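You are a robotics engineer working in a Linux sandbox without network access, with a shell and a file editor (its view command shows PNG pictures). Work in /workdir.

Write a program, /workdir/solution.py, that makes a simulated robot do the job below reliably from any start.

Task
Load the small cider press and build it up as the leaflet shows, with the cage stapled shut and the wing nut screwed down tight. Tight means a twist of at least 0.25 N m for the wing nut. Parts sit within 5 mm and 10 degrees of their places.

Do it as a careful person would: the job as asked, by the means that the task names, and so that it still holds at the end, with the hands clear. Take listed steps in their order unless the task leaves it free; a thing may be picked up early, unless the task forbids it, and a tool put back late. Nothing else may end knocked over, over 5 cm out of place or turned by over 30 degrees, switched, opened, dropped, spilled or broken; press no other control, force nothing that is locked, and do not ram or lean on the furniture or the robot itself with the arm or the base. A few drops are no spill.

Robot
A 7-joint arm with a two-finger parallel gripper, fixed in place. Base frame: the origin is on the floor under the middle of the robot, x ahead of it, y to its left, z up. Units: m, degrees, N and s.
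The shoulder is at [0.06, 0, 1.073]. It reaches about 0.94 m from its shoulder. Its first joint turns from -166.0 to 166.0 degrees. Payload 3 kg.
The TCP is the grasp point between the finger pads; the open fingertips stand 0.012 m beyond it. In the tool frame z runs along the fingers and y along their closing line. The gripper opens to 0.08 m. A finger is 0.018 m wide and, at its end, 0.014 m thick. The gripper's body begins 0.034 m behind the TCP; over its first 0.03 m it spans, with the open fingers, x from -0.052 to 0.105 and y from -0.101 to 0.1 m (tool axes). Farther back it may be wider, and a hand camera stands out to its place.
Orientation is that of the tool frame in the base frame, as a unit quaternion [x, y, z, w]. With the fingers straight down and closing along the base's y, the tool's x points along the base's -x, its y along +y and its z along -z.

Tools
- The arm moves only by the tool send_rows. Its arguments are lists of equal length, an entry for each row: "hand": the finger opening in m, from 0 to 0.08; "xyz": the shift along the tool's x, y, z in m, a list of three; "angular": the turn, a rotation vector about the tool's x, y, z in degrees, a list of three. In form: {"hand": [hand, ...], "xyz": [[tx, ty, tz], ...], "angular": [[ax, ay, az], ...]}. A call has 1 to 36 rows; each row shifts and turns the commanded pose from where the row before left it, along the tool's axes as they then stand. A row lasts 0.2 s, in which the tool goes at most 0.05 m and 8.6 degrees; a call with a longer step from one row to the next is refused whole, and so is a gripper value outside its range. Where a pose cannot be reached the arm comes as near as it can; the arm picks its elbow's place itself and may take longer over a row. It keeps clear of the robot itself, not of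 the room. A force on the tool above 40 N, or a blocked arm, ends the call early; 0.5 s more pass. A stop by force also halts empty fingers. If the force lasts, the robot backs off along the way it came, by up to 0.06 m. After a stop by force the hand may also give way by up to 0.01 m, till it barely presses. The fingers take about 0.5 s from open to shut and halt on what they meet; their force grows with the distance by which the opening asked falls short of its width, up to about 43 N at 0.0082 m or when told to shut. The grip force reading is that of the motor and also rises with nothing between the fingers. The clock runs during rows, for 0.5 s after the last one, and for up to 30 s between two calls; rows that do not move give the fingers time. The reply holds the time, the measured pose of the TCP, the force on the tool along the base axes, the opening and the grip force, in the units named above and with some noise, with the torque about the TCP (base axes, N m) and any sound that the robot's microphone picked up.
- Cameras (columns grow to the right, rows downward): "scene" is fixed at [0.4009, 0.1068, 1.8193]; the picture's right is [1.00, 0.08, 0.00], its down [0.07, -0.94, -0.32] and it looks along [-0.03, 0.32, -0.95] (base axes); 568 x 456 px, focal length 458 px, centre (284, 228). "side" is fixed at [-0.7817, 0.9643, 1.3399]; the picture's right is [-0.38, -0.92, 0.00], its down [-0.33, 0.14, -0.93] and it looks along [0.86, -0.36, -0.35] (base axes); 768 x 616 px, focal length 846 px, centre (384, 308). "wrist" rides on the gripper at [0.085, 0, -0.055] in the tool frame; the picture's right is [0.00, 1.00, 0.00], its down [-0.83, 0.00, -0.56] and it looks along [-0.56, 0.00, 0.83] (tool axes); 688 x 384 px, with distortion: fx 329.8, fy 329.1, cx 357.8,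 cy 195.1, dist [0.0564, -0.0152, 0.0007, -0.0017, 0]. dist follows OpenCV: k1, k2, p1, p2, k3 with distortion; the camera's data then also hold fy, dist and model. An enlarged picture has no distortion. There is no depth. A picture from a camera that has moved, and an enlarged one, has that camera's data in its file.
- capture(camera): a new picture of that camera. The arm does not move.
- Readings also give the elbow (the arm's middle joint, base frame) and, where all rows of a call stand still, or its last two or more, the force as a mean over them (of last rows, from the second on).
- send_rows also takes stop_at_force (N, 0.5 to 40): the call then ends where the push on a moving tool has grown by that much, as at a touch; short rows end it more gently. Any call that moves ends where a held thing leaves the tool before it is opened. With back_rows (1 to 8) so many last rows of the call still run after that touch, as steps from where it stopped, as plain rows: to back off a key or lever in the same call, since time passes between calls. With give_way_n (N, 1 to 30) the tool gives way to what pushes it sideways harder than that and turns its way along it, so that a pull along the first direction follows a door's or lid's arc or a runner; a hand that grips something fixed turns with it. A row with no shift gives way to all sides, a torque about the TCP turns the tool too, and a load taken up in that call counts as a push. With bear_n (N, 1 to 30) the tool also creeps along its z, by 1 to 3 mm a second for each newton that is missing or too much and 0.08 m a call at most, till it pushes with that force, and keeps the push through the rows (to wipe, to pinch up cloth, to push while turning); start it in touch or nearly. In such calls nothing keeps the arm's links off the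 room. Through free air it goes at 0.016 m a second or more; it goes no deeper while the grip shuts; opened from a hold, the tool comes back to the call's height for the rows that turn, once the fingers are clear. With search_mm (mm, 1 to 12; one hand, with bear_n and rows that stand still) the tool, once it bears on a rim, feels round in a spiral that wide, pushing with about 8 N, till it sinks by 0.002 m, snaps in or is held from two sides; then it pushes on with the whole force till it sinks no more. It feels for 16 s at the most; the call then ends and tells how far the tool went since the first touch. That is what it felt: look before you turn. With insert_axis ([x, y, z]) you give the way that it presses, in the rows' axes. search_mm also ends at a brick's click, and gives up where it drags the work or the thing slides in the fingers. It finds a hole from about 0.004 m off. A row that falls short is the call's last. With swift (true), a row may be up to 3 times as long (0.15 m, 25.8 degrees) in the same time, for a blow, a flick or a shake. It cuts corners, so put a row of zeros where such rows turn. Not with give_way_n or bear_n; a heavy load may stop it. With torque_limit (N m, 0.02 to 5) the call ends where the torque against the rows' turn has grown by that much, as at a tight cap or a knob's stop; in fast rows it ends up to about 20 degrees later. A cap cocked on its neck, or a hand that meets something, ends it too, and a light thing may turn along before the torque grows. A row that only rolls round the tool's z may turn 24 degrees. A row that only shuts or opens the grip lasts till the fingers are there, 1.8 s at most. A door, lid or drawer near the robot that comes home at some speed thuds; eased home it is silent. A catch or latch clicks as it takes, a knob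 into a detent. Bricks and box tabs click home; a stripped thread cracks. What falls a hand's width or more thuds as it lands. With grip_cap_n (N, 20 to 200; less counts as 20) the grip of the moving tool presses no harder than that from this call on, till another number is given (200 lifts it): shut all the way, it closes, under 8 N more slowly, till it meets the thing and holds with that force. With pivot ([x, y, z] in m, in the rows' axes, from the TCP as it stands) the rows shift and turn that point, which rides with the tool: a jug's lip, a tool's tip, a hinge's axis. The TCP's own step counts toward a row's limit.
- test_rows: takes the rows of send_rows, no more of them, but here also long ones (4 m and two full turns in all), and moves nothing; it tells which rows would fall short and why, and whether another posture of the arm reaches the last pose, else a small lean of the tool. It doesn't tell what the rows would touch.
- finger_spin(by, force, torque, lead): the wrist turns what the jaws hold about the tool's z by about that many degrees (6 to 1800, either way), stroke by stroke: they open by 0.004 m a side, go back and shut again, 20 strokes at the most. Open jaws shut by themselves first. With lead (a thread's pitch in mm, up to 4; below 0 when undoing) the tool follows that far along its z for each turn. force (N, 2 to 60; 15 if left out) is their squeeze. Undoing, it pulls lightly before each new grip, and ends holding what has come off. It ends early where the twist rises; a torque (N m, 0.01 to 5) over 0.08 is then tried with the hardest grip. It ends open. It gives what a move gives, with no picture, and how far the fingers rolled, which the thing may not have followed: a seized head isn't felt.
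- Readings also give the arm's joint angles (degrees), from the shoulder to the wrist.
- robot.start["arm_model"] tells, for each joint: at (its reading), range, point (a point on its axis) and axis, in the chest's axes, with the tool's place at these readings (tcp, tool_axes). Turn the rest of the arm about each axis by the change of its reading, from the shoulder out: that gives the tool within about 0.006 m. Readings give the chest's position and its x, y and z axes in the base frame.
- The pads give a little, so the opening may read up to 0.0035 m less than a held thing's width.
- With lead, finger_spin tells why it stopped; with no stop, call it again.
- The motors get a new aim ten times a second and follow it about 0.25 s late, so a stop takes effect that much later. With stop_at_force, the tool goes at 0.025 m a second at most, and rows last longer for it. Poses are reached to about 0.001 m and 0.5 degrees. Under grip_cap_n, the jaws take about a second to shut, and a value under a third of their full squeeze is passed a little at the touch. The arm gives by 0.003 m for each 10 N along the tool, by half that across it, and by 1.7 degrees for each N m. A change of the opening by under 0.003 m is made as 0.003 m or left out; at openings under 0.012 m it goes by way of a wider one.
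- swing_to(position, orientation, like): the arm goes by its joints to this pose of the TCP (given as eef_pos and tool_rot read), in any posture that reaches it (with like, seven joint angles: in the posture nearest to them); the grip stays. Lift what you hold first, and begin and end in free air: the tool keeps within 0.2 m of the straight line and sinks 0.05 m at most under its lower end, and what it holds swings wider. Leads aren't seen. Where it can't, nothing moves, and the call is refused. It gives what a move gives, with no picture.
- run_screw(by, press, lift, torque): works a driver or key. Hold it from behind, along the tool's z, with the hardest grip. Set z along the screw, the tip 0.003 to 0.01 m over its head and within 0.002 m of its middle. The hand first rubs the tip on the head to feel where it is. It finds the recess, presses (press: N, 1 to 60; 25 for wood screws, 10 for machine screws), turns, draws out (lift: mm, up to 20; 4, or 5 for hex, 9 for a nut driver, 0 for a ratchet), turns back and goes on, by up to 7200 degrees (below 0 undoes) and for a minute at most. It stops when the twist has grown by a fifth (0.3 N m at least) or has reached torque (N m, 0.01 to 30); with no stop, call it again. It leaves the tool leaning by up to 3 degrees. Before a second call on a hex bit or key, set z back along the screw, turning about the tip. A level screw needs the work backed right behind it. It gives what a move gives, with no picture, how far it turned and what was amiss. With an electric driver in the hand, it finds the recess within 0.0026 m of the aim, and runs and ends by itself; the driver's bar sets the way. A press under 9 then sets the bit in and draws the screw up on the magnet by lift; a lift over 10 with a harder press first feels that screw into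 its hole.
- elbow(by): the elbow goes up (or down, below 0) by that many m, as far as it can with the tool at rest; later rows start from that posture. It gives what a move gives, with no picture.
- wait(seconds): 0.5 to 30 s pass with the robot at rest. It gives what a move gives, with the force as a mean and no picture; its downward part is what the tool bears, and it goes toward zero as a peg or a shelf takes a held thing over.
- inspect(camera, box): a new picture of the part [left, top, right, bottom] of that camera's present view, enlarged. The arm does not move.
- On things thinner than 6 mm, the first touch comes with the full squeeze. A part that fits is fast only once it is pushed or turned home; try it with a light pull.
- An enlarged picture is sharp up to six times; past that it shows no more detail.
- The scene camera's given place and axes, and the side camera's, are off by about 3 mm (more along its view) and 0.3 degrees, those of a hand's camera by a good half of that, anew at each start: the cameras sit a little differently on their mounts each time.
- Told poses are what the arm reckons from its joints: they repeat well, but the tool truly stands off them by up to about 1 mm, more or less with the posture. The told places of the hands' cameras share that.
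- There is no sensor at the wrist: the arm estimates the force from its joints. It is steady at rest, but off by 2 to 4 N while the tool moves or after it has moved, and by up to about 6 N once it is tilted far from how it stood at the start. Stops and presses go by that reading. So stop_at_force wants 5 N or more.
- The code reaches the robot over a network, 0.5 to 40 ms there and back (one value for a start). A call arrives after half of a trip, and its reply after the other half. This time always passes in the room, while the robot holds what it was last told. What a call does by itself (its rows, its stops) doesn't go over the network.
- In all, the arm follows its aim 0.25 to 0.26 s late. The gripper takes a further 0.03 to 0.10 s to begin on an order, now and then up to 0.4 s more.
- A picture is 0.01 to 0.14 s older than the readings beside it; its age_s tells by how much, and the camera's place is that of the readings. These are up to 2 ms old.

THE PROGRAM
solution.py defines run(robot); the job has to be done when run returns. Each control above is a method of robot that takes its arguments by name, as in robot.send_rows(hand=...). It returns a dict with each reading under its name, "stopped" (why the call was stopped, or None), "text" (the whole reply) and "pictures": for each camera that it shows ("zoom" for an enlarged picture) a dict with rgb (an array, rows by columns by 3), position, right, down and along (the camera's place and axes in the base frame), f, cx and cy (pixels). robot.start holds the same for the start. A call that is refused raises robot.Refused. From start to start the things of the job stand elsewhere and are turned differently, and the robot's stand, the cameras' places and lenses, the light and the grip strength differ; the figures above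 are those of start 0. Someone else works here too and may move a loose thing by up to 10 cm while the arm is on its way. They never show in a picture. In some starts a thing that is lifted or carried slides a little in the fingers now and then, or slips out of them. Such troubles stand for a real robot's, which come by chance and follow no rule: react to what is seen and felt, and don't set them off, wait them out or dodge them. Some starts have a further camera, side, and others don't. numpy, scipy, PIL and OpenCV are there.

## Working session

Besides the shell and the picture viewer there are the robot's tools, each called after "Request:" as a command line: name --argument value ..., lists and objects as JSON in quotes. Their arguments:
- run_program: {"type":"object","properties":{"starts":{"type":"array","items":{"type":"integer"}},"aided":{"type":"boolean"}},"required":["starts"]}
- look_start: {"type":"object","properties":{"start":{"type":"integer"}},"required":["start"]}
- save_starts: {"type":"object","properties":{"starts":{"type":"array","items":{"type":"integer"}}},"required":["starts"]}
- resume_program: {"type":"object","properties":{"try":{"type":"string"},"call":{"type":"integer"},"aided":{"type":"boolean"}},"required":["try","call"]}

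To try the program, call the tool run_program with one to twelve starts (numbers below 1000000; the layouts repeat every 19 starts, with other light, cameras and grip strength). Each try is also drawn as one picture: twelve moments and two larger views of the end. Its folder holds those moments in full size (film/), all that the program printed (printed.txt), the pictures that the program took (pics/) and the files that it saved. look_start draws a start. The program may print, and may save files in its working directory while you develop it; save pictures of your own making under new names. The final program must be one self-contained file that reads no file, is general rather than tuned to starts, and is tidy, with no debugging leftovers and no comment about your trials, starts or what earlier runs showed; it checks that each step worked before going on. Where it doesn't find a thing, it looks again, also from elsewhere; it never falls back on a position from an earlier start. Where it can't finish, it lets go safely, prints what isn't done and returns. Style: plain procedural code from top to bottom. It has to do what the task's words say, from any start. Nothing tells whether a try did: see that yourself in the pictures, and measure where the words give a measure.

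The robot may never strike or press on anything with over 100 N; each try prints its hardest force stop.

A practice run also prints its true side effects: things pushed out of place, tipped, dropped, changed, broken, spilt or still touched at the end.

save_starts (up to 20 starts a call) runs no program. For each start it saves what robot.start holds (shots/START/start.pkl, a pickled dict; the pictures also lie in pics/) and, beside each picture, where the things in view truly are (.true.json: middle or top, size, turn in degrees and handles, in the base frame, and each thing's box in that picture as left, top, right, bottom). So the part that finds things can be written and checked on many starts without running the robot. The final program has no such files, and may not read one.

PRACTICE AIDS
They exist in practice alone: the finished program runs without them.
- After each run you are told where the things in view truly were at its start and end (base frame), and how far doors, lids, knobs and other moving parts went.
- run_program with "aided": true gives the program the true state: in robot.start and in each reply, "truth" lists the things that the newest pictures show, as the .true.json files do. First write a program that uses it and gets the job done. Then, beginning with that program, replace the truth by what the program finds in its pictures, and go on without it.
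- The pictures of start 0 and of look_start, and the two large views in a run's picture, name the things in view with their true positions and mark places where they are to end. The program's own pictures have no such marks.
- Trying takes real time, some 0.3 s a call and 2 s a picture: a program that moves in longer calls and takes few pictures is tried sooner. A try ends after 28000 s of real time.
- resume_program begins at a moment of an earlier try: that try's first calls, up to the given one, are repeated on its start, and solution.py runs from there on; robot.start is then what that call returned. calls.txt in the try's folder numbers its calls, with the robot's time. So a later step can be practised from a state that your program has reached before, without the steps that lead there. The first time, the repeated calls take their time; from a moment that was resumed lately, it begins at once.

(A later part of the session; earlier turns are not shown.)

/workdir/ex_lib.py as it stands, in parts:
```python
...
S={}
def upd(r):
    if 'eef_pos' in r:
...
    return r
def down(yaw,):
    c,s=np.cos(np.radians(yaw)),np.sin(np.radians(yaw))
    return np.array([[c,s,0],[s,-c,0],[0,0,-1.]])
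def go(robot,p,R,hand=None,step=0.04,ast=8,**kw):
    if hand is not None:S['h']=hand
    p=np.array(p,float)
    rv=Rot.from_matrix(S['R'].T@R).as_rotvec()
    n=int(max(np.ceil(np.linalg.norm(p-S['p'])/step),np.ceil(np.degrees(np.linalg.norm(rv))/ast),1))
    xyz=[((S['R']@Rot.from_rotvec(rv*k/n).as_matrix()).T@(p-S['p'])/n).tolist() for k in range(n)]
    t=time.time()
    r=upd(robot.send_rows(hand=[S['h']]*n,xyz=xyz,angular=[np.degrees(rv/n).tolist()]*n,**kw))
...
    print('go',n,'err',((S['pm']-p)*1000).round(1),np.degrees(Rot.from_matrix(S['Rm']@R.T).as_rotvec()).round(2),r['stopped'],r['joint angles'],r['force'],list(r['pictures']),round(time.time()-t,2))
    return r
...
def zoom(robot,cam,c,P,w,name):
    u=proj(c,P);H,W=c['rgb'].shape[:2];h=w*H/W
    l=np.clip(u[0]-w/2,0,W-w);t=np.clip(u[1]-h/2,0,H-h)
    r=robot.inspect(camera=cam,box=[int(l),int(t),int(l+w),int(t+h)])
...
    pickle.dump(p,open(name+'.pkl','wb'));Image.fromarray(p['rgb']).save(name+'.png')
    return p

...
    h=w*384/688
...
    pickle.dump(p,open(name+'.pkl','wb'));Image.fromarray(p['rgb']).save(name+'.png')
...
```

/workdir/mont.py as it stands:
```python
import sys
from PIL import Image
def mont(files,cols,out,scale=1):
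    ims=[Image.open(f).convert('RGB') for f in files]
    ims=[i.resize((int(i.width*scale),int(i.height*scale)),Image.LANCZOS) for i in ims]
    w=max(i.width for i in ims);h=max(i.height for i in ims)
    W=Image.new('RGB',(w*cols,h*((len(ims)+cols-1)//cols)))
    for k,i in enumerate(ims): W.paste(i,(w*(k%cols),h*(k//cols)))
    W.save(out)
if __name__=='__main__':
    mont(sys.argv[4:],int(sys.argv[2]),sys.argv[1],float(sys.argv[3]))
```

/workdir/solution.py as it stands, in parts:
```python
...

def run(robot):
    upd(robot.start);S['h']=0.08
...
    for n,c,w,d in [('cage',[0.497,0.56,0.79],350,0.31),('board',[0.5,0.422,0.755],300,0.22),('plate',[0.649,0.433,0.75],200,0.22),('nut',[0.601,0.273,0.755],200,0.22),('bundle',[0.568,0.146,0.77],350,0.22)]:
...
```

View /workdir/a.png

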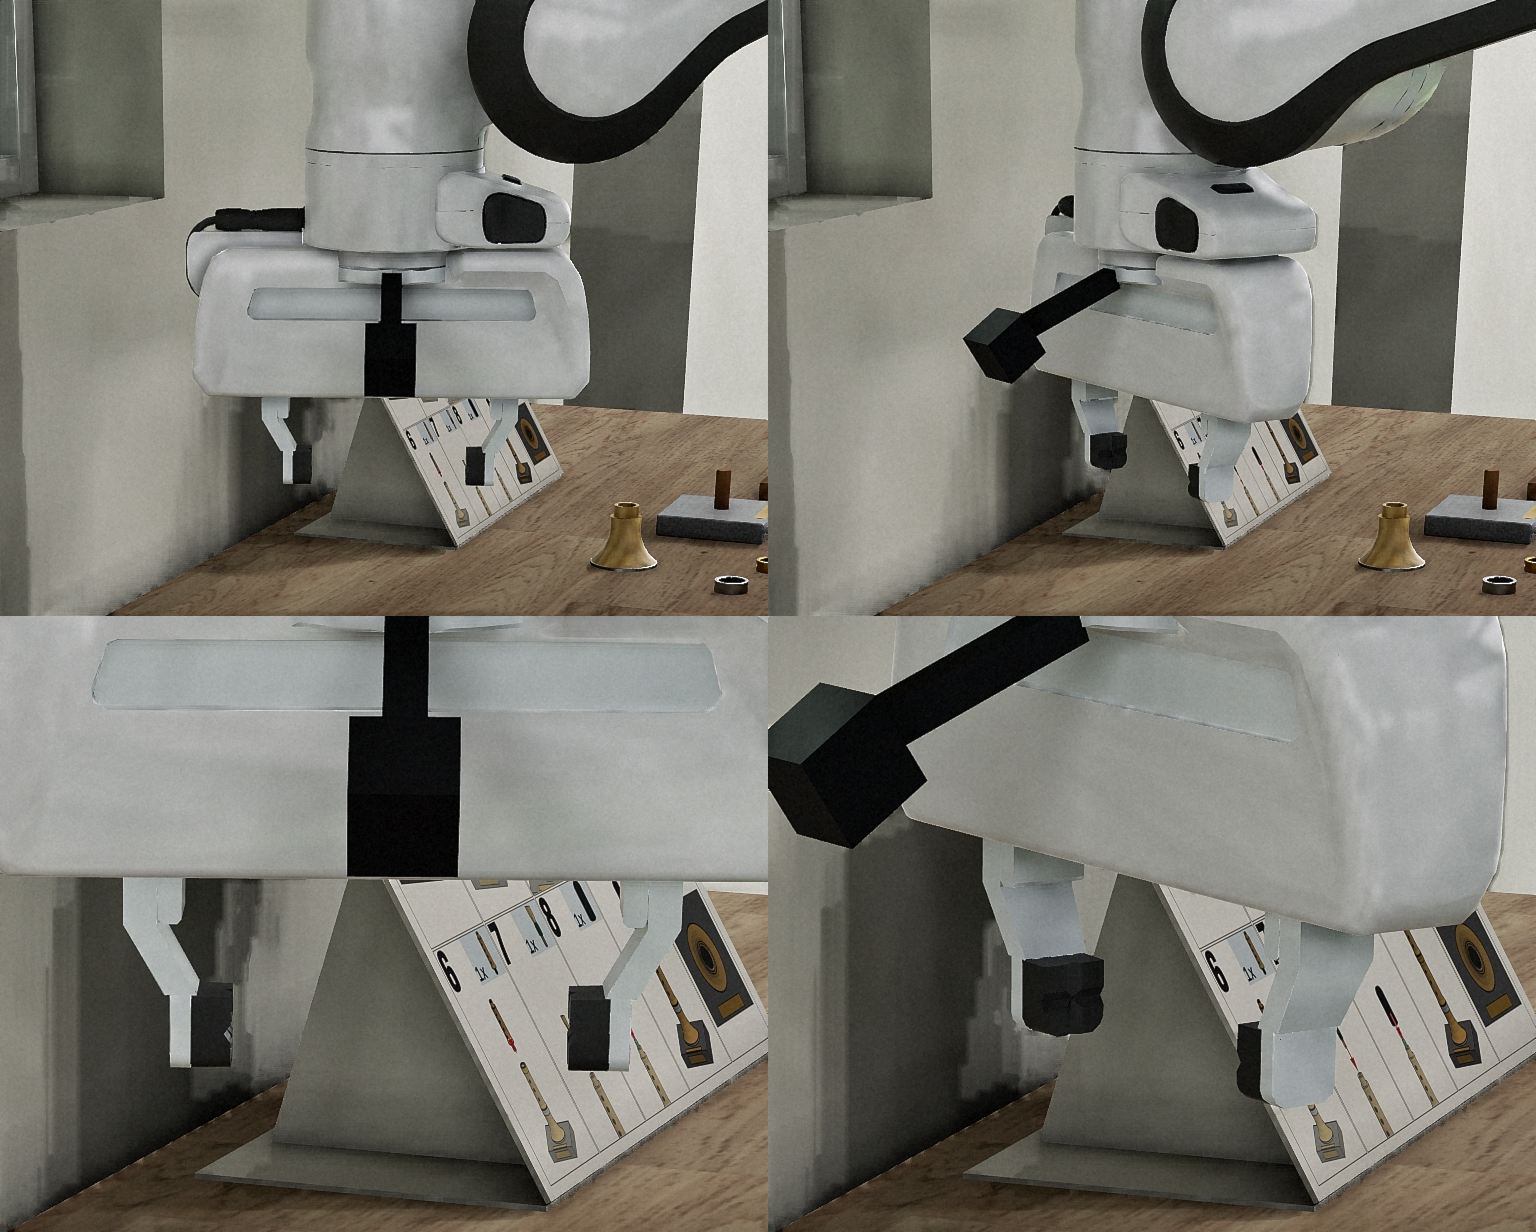

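```bash
cd /workdir
cat > tri.py <<'E'
import json,numpy as np,pickle
def cam(f):
    c=json.load(open(f)) if f.endswith('json') else pickle.load(open(f,'rb'))
    return {k:(np.array(v) if isinstance(v,list) else v) for k,v in c.items()}
def ray(c,u,v):
    d=c['along']+c['right']*(u-c['cx'])/c['f']+c['down']*(v-c['cy'])/c['f'];return d/np.linalg.norm(d)
def tri(obs):
    A=np.zeros((3,3));b=np.zeros(3)
    for c,u,v in obs:
        d=ray(c,u,v);M=np.eye(3)-np.outer(d,d);A+=M;b+=M@c['position']
    P=np.linalg.solve(A,b)
    return P,[round(1000*np.linalg.norm(np.cross(P-c['position'],ray(c,u,v))),2) for c,u,v in obs]
def atz(c,u,v,z):
    d=ray(c,u,v);return c['position']+d*(z-c['position'][2])/d[2]
def proj(c,P):
    d=np.array(P)-c['position']
    return np.stack([c['cx']+c['f']*(d@c['right'])/(d@c['along']),c['cy']+c['f']*(d@c['down'])/(d@c['along'])],-1)
E
python3 - <<'E'
from tri import *
a=cam('runs/002_start0/pics/009_zoom.json');b=cam('runs/002_start0/pics/010_zoom.json')
print(tri([(a,276,84),(b,368,12)]),tri([(a,280,219),(b,377,428)]),tri([(a,195,126),(b,286,500)]),tri([(a,365,307),(b,457,347)]))
# hand geometry
c=cam('runs/003_start0/f0.pkl');R=c['R'];p=c['tcp']
def tool(c,u,v,ax,val):
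    R=c['R'];p=c['tcp'];o=R.T@(c['position']-p);d=R.T@ray(c,u,v);return (1000*(o+d*(val-o[ax])/d[ax])).round(1)
for u,v in [(231,1066),(170,1066),(169,998),(124,925),(124,880),(233,996),(568,1070),(631,1070),(632,1000),(682,925),(682,884)]: print(u,v,tool(c,u,v-616,0,0.009))
c=cam('runs/003_start0/g0.pkl')
for u,v in [(210,396),(575,398),(193,370),(590,360),(205,260),(578,262),(304,245),(186,260)]: print(u,v,tool(c,u,v,0,0.015))
E
cat ex_lib.py | sed "s/^    print('go'/    S['pm']=S['p'];S['Rm']=S['R']\n&/; s/^    return r\$/    return r/" > solution.py
python3 - <<'E'
s=open('/workdir/ex_lib.py').read()
s=s.replace("S['p']=np.array(r['eef_pos']);S['R']=Rot.from_quat(r['tool_rot']).as_matrix();S['r']=r","S['pm']=np.array(r['eef_pos']);S['Rm']=Rot.from_quat(r['tool_rot']).as_matrix();S['r']=r\n        if 'p' not in S: S['p']=S['pm'];S['R']=S['Rm']")
s=s.replace("    print('go',n,'err',((S['p']-p)*1000).round(1),np.degrees(Rot.from_matrix(S['R']@R.T)","    S['p']=p;S['R']=R\n    print('go',n,'err',((S['pm']-p)*1000).round(1),np.degrees(Rot.from_matrix(S['Rm']@R.T)")
s=s.replace("p['tcp']=S['p'];p['R']=S['R']","p['tcp']=S['pm'];p['R']=S['Rm']")
s+='''
CP=np.array([0.085,0,-0.055]);CA=np.array([-0.5617,0,0.8273])
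def look(robot,P,yaw,dist,w,name,lean=0):
    R=down(yaw)@Rot.from_euler('y',lean,degrees=True).as_matrix()
    p=np.array(P)-R@(CP+CA*dist)
    hi=max(S['p'][2],p[2],1.03)
    if hi>S['p'][2]+0.001: go(robot,[*S['p'][:2],hi],S['R'])
    go(robot,[*p[:2],hi],R)
    go(robot,p,R)
    upd(robot.wait(seconds=0.5))
    h=w*384/688
    r=robot.inspect(camera='wrist',box=[int(358-w/2),int(195-h/2),int(358+w/2),int(195+h/2)])
    p=dict(r['pictures']['zoom']);p['tcp']=S['pm'];p['R']=S['Rm']
    pickle.dump(p,open(name+'.pkl','wb'));Image.fromarray(p['rgb']).save(name+'.png')
    print(name,p['f'],p['cx'],p['cy'],(S['Rm'].T@(p['position']-S['pm'])).round(4),(S['Rm'].T@p['along']).round(4),(S['Rm'].T@p['right']).round(4))
'''
open('/workdir/ex_lib.py','w').write(s)
s+='''
def run(robot):
    upd(robot.start);S['h']=0.08
    P=np.array([0.357,0.567,0.79])
    for i,yaw in enumerate([180,270,360]):
        look(robot,P,yaw,0.34,400,f'p{i}',lean=15)
        look(robot,P+[0,0,0.17],yaw,0.2,130,f's{i}')
    look(robot,P,300,0.33,400,f'p3',lean=34)
    for n,c,w,d in [('cage',[0.497,0.56,0.79],400,0.27),('board',[0.5,0.422,0.755],300,0.22),('plate',[0.649,0.433,0.75],200,0.22),('nut',[0.601,0.273,0.755],200,0.22),('bundle',[0.568,0.146,0.77],350,0.22)]:
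        look(robot,c,225,d,w,n+'0',lean=34)
        look(robot,c,225,d,w,n+'1',lean=0)
        look(robot,c,150,d,w,n+'2',lean=0) if n!='cage' else look(robot,c,290,d,w,n+'2',lean=0)
'''
s=s.replace("look(robot,c,225,d,w,n+'1',lean=0)","look(robot,c,225 if n not in('cage','board') else 315,d,w,n+'1',lean=0)").replace("look(robot,c,150,d,w,n+'2',lean=0) if n!='cage' else look(robot,c,290,d,w,n+'2',lean=0)","look(robot,c,280 if n not in('cage','board') else 260,d+(0.08 if n=='cage' else 0),w,n+'2',lean=0)").replace("400,0.27","350,0.31")
open('/workdir/solution.py','w').write(s)
E
```

```text
(array([0.35060206, 0.56714109, 0.94319695]), [np.float64(4.57), np.float64(4.57)]) (array([0.35033291, 0.56763229, 0.78865403]), [np.float64(5.33), np.float64(5.33)]) (array([0.30006365, 0.61798314, 0.79232507]), [np.float64(4.93), np.float64(4.93)]) (array([0.39924958, 0.51867206, 0.79198258]), [np.float64(5.58), np.float64(5.58)])
231 1066 [ 9.  36.4 11.4]
170 1066 [ 9.  50.9 11.5]
169 998 [ 9.  51.1 -4.7]
124 925 [  9.   61.8 -21.8]
124 880 [  9.   61.8 -32.4]
233 996 [ 9.  36.  -5.3]
568 1070 [  9.  -43.3  11.5]
631 1070 [  9.  -58.2  11.3]
632 1000 [  9.  -57.8  -5.3]
682 925 [  9.  -68.8 -23. ]
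682 884 [  9.  -68.5 -32.6]
210 396 [ 15.   88.  -34.3]
575 398 [ 15.  -96.8 -34.8]
193 370 [ 15.   96.5 -47.3]
590 360 [  15.  -103.4  -53.9]
205 260 [  15.    89.9 -101.8]
578 262 [  15.   -95.1 -101.9]
304 245 [  15.    40.6 -109.4]
186 260 [  15.    99.4 -101.7]
```

```bash
cd /workdir
cp ex_lib.py solution.py; cat >> solution.py <<'E'
def run(robot):
    upd(robot.start);S['h']=0.08
    P=np.array([0.35,0.567,0.79])
    for i,yaw in enumerate([180,270,360]):
        look(robot,P,yaw,0.34,400,f'p{i}',lean=10)
        look(robot,P+[0,0,0.145],yaw,0.2,130,f's{i}')
    look(robot,P,330,0.33,400,f'p3',lean=34)
    for n,c,w,d in [('cage',[0.497,0.56,0.79],350,0.31),('board',[0.5,0.422,0.755],260,0.25),('plate',[0.649,0.433,0.75],200,0.22),('nut',[0.601,0.273,0.755],200,0.22),('bundle',[0.568,0.146,0.77],350,0.22)]:
        look(robot,c,315,d,w,n+'0',lean=34)
        look(robot,c,315,d,w,n+'1',lean=0)
        look(robot,c,225,d,w,n+'2',lean=-10)
E
```

```text
(no output)
```

Request:
run_program --starts '[0]'

```text
start 0: the program ran to its end; ended at 119 s after 106 calls; force stops 0; side effects: none; picture: runs/004_start0/film.png
truly, at the start (base frame, m): pulp bundle middle [0.225, 0.496, 0.771], turned 134.0 degrees; cage half middle [0.272, 0.8, 0.786], turned 117.0 degrees; cage staple middle [0.041, 0.727, 0.767], turned -15.0 degrees; half-moon board middle [0.25, 0.625, 0.758], turned -130.0 degrees; press block middle [0.144, 0.688, 0.75], turned 43.0 degrees; pulp bundle middle [0.568, 0.146, 0.771], turned -121.0 degrees; cage half middle [0.497, 0.56, 0.786], turned 47.0 degrees; cage staple middle [0.056, 0.781, 0.767], turned -15.0 degrees; half-moon board middle [0.5, 0.422, 0.758], turned -133.0 degrees; press block middle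 [0.463, 0.234, 0.75], turned 111.0 degrees; pressure plate middle [0.649, 0.433, 0.75], turned 67.0 degrees; wing nut middle [0.601, 0.273, 0.755], turned -73.0 degrees
truly, at the end (base frame, m): pulp bundle middle [0.225, 0.496, 0.771], turned 134.0 degrees; cage half middle [0.272, 0.8, 0.786], turned 117.0 degrees; cage staple middle [0.041, 0.727, 0.767], turned -15.0 degrees; half-moon board middle [0.25, 0.625, 0.758], turned -130.0 degrees; press block middle [0.144, 0.688, 0.75], turned 43.0 degrees; pulp bundle middle [0.568, 0.146, 0.771], turned -121.0 degrees; cage half middle [0.497, 0.56, 0.786], turned 47.0 degrees; cage staple middle [0.056, 0.781, 0.767], turned -15.0 degrees; half-moon board middle [0.5, 0.422, 0.758], turned -133.0 degrees; press block middle [0.463, 0.234, 0.75], turned 111.0 degrees; pressure plate middle [0.649, 0.433, 0.75], turned 67.0 degrees; wing nut middle [0.601, 0.273, 0.755], turned -73.0 degrees
, -1.5, 117.9, -50.3, 45.5, -59.6] [0.0, 1.2, 1.1] [] 1.17
nut0 1134.7 342.6 193.1 [ 0.0849  0.0005 -0.0551] [-0.5631 -0.0014  0.8264] [-2.2e-03  1.0e+00  3.0e-04]
go 4 err [ 0.1  0.1 -0.6] [-0.36  0.18  0.12] None [36.9, 9.7, 1.7, 115.6, -41.2, 58.3, -73.1] [1.6, -0.6, 0.4] [] 1.05
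go 5 err [ 0.7  1.  -0.7] [0.   0.   0.23] None [21.6, 14.5, 2.0, 105.8, -0.5, 59.8, -111.4] [1.3, 1.7, 0.3] [] 1.03
go 4 err [-0.3 -0.2 -0.2] [-0.04 -0.11  0.08] None [23.0, 26.2, 0.4, 112.0, -0.4, 41.8, -111.4] [0.7, 1.8, 1.9] [] 1.13
nut1 1134.7 342.6 193.1 [ 0.0851 -0.0001 -0.055 ] [-5.631e-01 -2.000e-04  8.264e-01] [-4.e-04  1.e+00  0.e+00]
go 4 err [-0.5  0.2  0.2] [-0.11  0.04  0.08] None [21.9, 14.2, 1.7, 105.9, -0.6, 59.9, -111.3] [2.0, 1.3, 1.3] [] 0.91
go 12 err [ 0.8  0.5 -0.1] [-0.24  0.22 -0.16] None [24.8, -1.1, -0.6, 128.8, 5.0, 43.3, -24.2] [1.6, 1.4, 1.0] [] 1.77
go 4 err [ 0.2 -0.4 -0.1] [-0.15  0.24  0.1 ] None [26.5, 15.9, -1.5, 133.8, 10.3, 21.5, -29.3] [1.1, 0.0, 1.1] [] 1.09
nut2 1134.7 342.6 193.1 [ 0.0851 -0.0001 -0.0548] [-0.5635  0.0012  0.8262] [-2.0e-04  1.0e+00 -1.6e-03]
go 4 err [ 0.8 -0.1 -0.1] [-0.3   0.31  0.1 ] None [26.5, -1.1, -2.4, 128.8, 5.0, 43.4, -24.4] [2.5, 0.7, -1.9] [] 0.91
go 13 err [0.3 0.1 0.3] [-0.31  0.2   0.4 ] None [27.2, -6.2, 0.5, 136.2, -45.3, 48.9, -77.6] [1.7, 0.8, 1.1] [] 1.83
go 4 err [0.3 0.1 0.6] [-0.26  0.14  0.15] None [25.6, 9.4, -0.3, 137.4, -60.6, 37.3, -58.8] [0.7, 0.0, 1.0] [] 1.04
bundle0 648.2 342.6 192.3 [ 0.0849  0.0001 -0.055 ] [-5.626e-01  4.000e-04  8.268e-01] [ 4.e-04  1.e+00 -2.e-04]
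go 4 err [0.2 0.3 0.4] [-0.2   0.39  0.27] None [25.9, -6.2, 1.8, 136.1, -44.8, 48.9, -77.6] [0.6, -0.6, 0.7] [] 0.94
go 5 err [ 0.1 -0.4  0.4] [-0.27  0.24  0.08] None [20.8, 2.8, -8.3, 121.3, 0.2, 56.3, -122.8] [1.6, 0.9, 1.0] [] 0.99
go 4 err [-0.2 -0.4  0.8] [-0.38  0.28 -0.03] None [23.4, 15.0, -10.9, 127.4, 4.1, 38.3, -125.3] [1.7, 0.6, 1.3] [] 1.03
bundle1 648.2 342.6 192.3 [ 0.0851 -0.0002 -0.0548] [-5.634e-01 -4.000e-04  8.261e-01] [5.e-04 1.e+00 9.e-04]
go 4 err [ 0.1 -0.6  1. ] [-0.38  0.28 -0.03] None [23.2, 2.7, -10.7, 121.4, 0.2, 56.3, -122.7] [2.3, -0.4, 1.0] [] 0.88
go 12 err [ 0.3 -0.   1.1] [-0.45  0.38 -0.06] None [18.1, -12.9, -6.7, 141.5, 5.3, 43.6, -37.0] [0.4, 0.7, -0.1] [] 1.66
go 4 err [ 0.1 -0.9  0.1] [-0.5   0.48  0.05] None [19.1, 4.8, -6.3, 146.9, 15.4, 21.1, -46.3] [1.1, 0.7, -0.2] [] 0.99
bundle2 648.2 342.6 192.3 [ 0.0851 -0.0005 -0.0543] [-0.5635  0.0011  0.8261] [ 3.e-04  1.e+00 -1.e-03]
```

```bash
cd /workdir; R=$(ls -d runs/* | tail -1); echo $R; grep -v '^go' $R/printed.txt | head -5; python3 mont.py a.png 2 1.4 $R/{p0,p1,p2,p3,s0,s2}.png
```

```text
runs/004_start0
p0 567.6 342.5 192.2 [ 0.0851 -0.     -0.0549] [-0.5622  0.0011  0.827 ] [ 6.e-04  1.e+00 -1.e-03]
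s0 1725.2 342.6 194.2 [ 0.0849  0.0001 -0.0549] [-5.620e-01  1.000e-04  8.272e-01] [ 1.e-04  1.e+00 -1.e-04]
p1 567.6 342.5 192.2 [ 0.0849  0.0001 -0.0544] [-5.640e-01 -1.000e-04  8.258e-01] [-0.e+00  1.e+00  1.e-04]
s1 1725.2 342.6 194.2 [ 0.085   0.0001 -0.0551] [-5.631e-01  6.000e-04  8.263e-01] [-0.e+00  1.e+00 -6.e-04]
p2 567.6 342.5 192.2 [ 0.0853 -0.0001 -0.0546] [-5.634e-01 -5.000e-04  8.261e-01] [-3.e-04  1.e+00  6.e-04]
```

View /workdir/a.png

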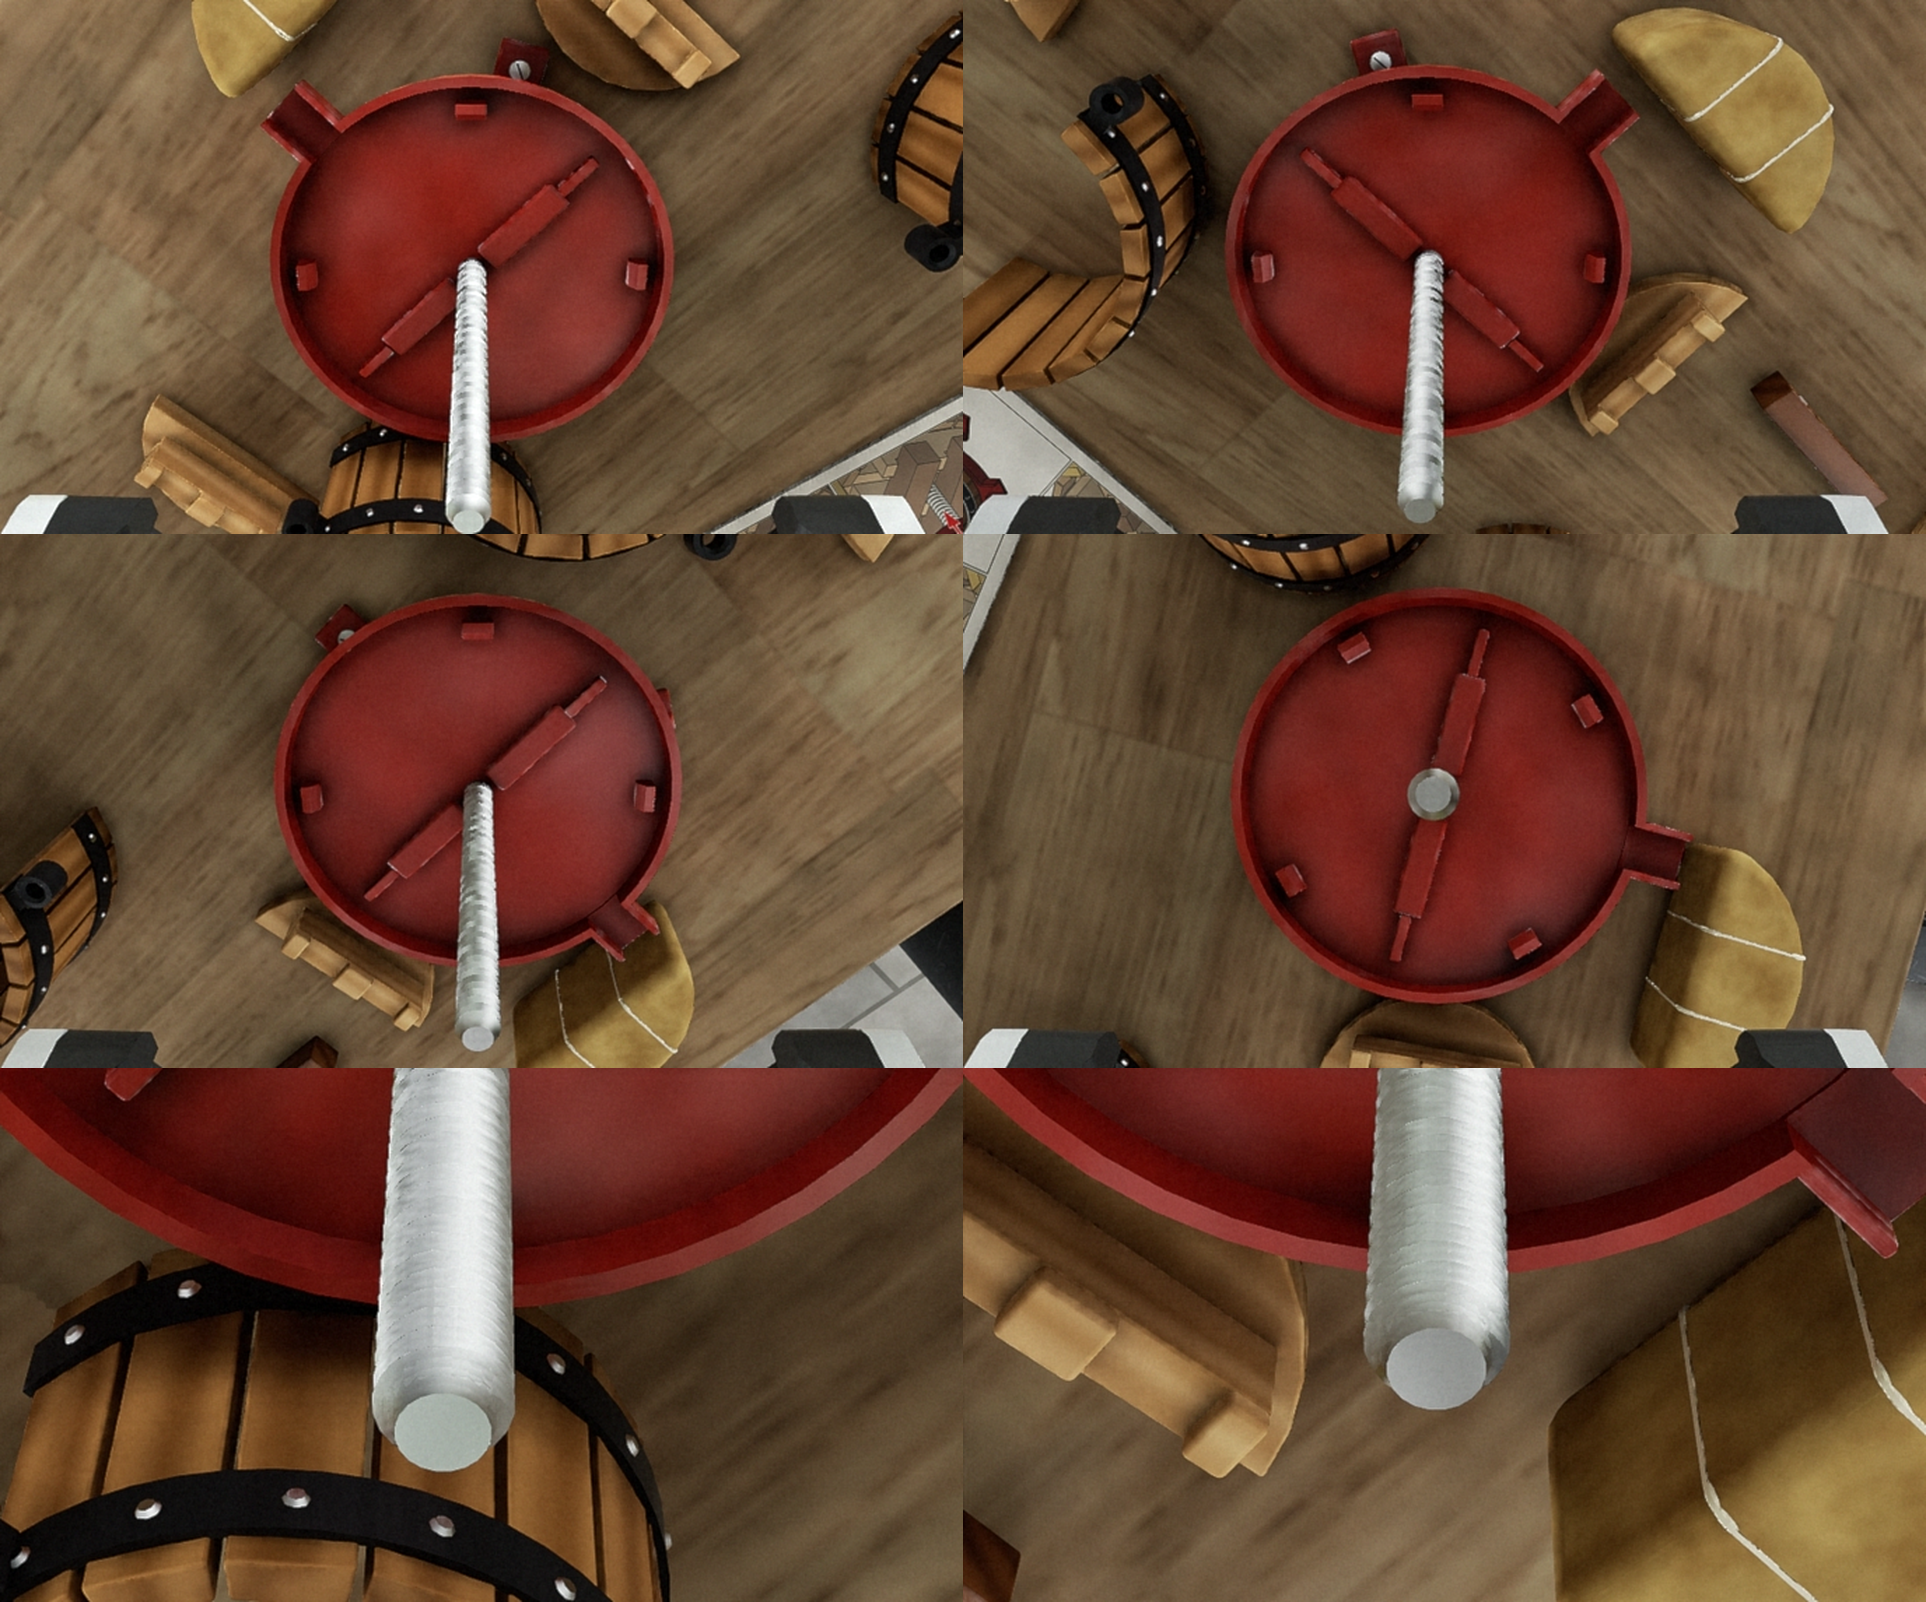

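```bash
cd /workdir; R=runs/004_start0; python3 mont.py a.png 3 1 $R/{cage,board,plate,nut,bundle}{0,1,2}.png
```

```text
(no output)
```

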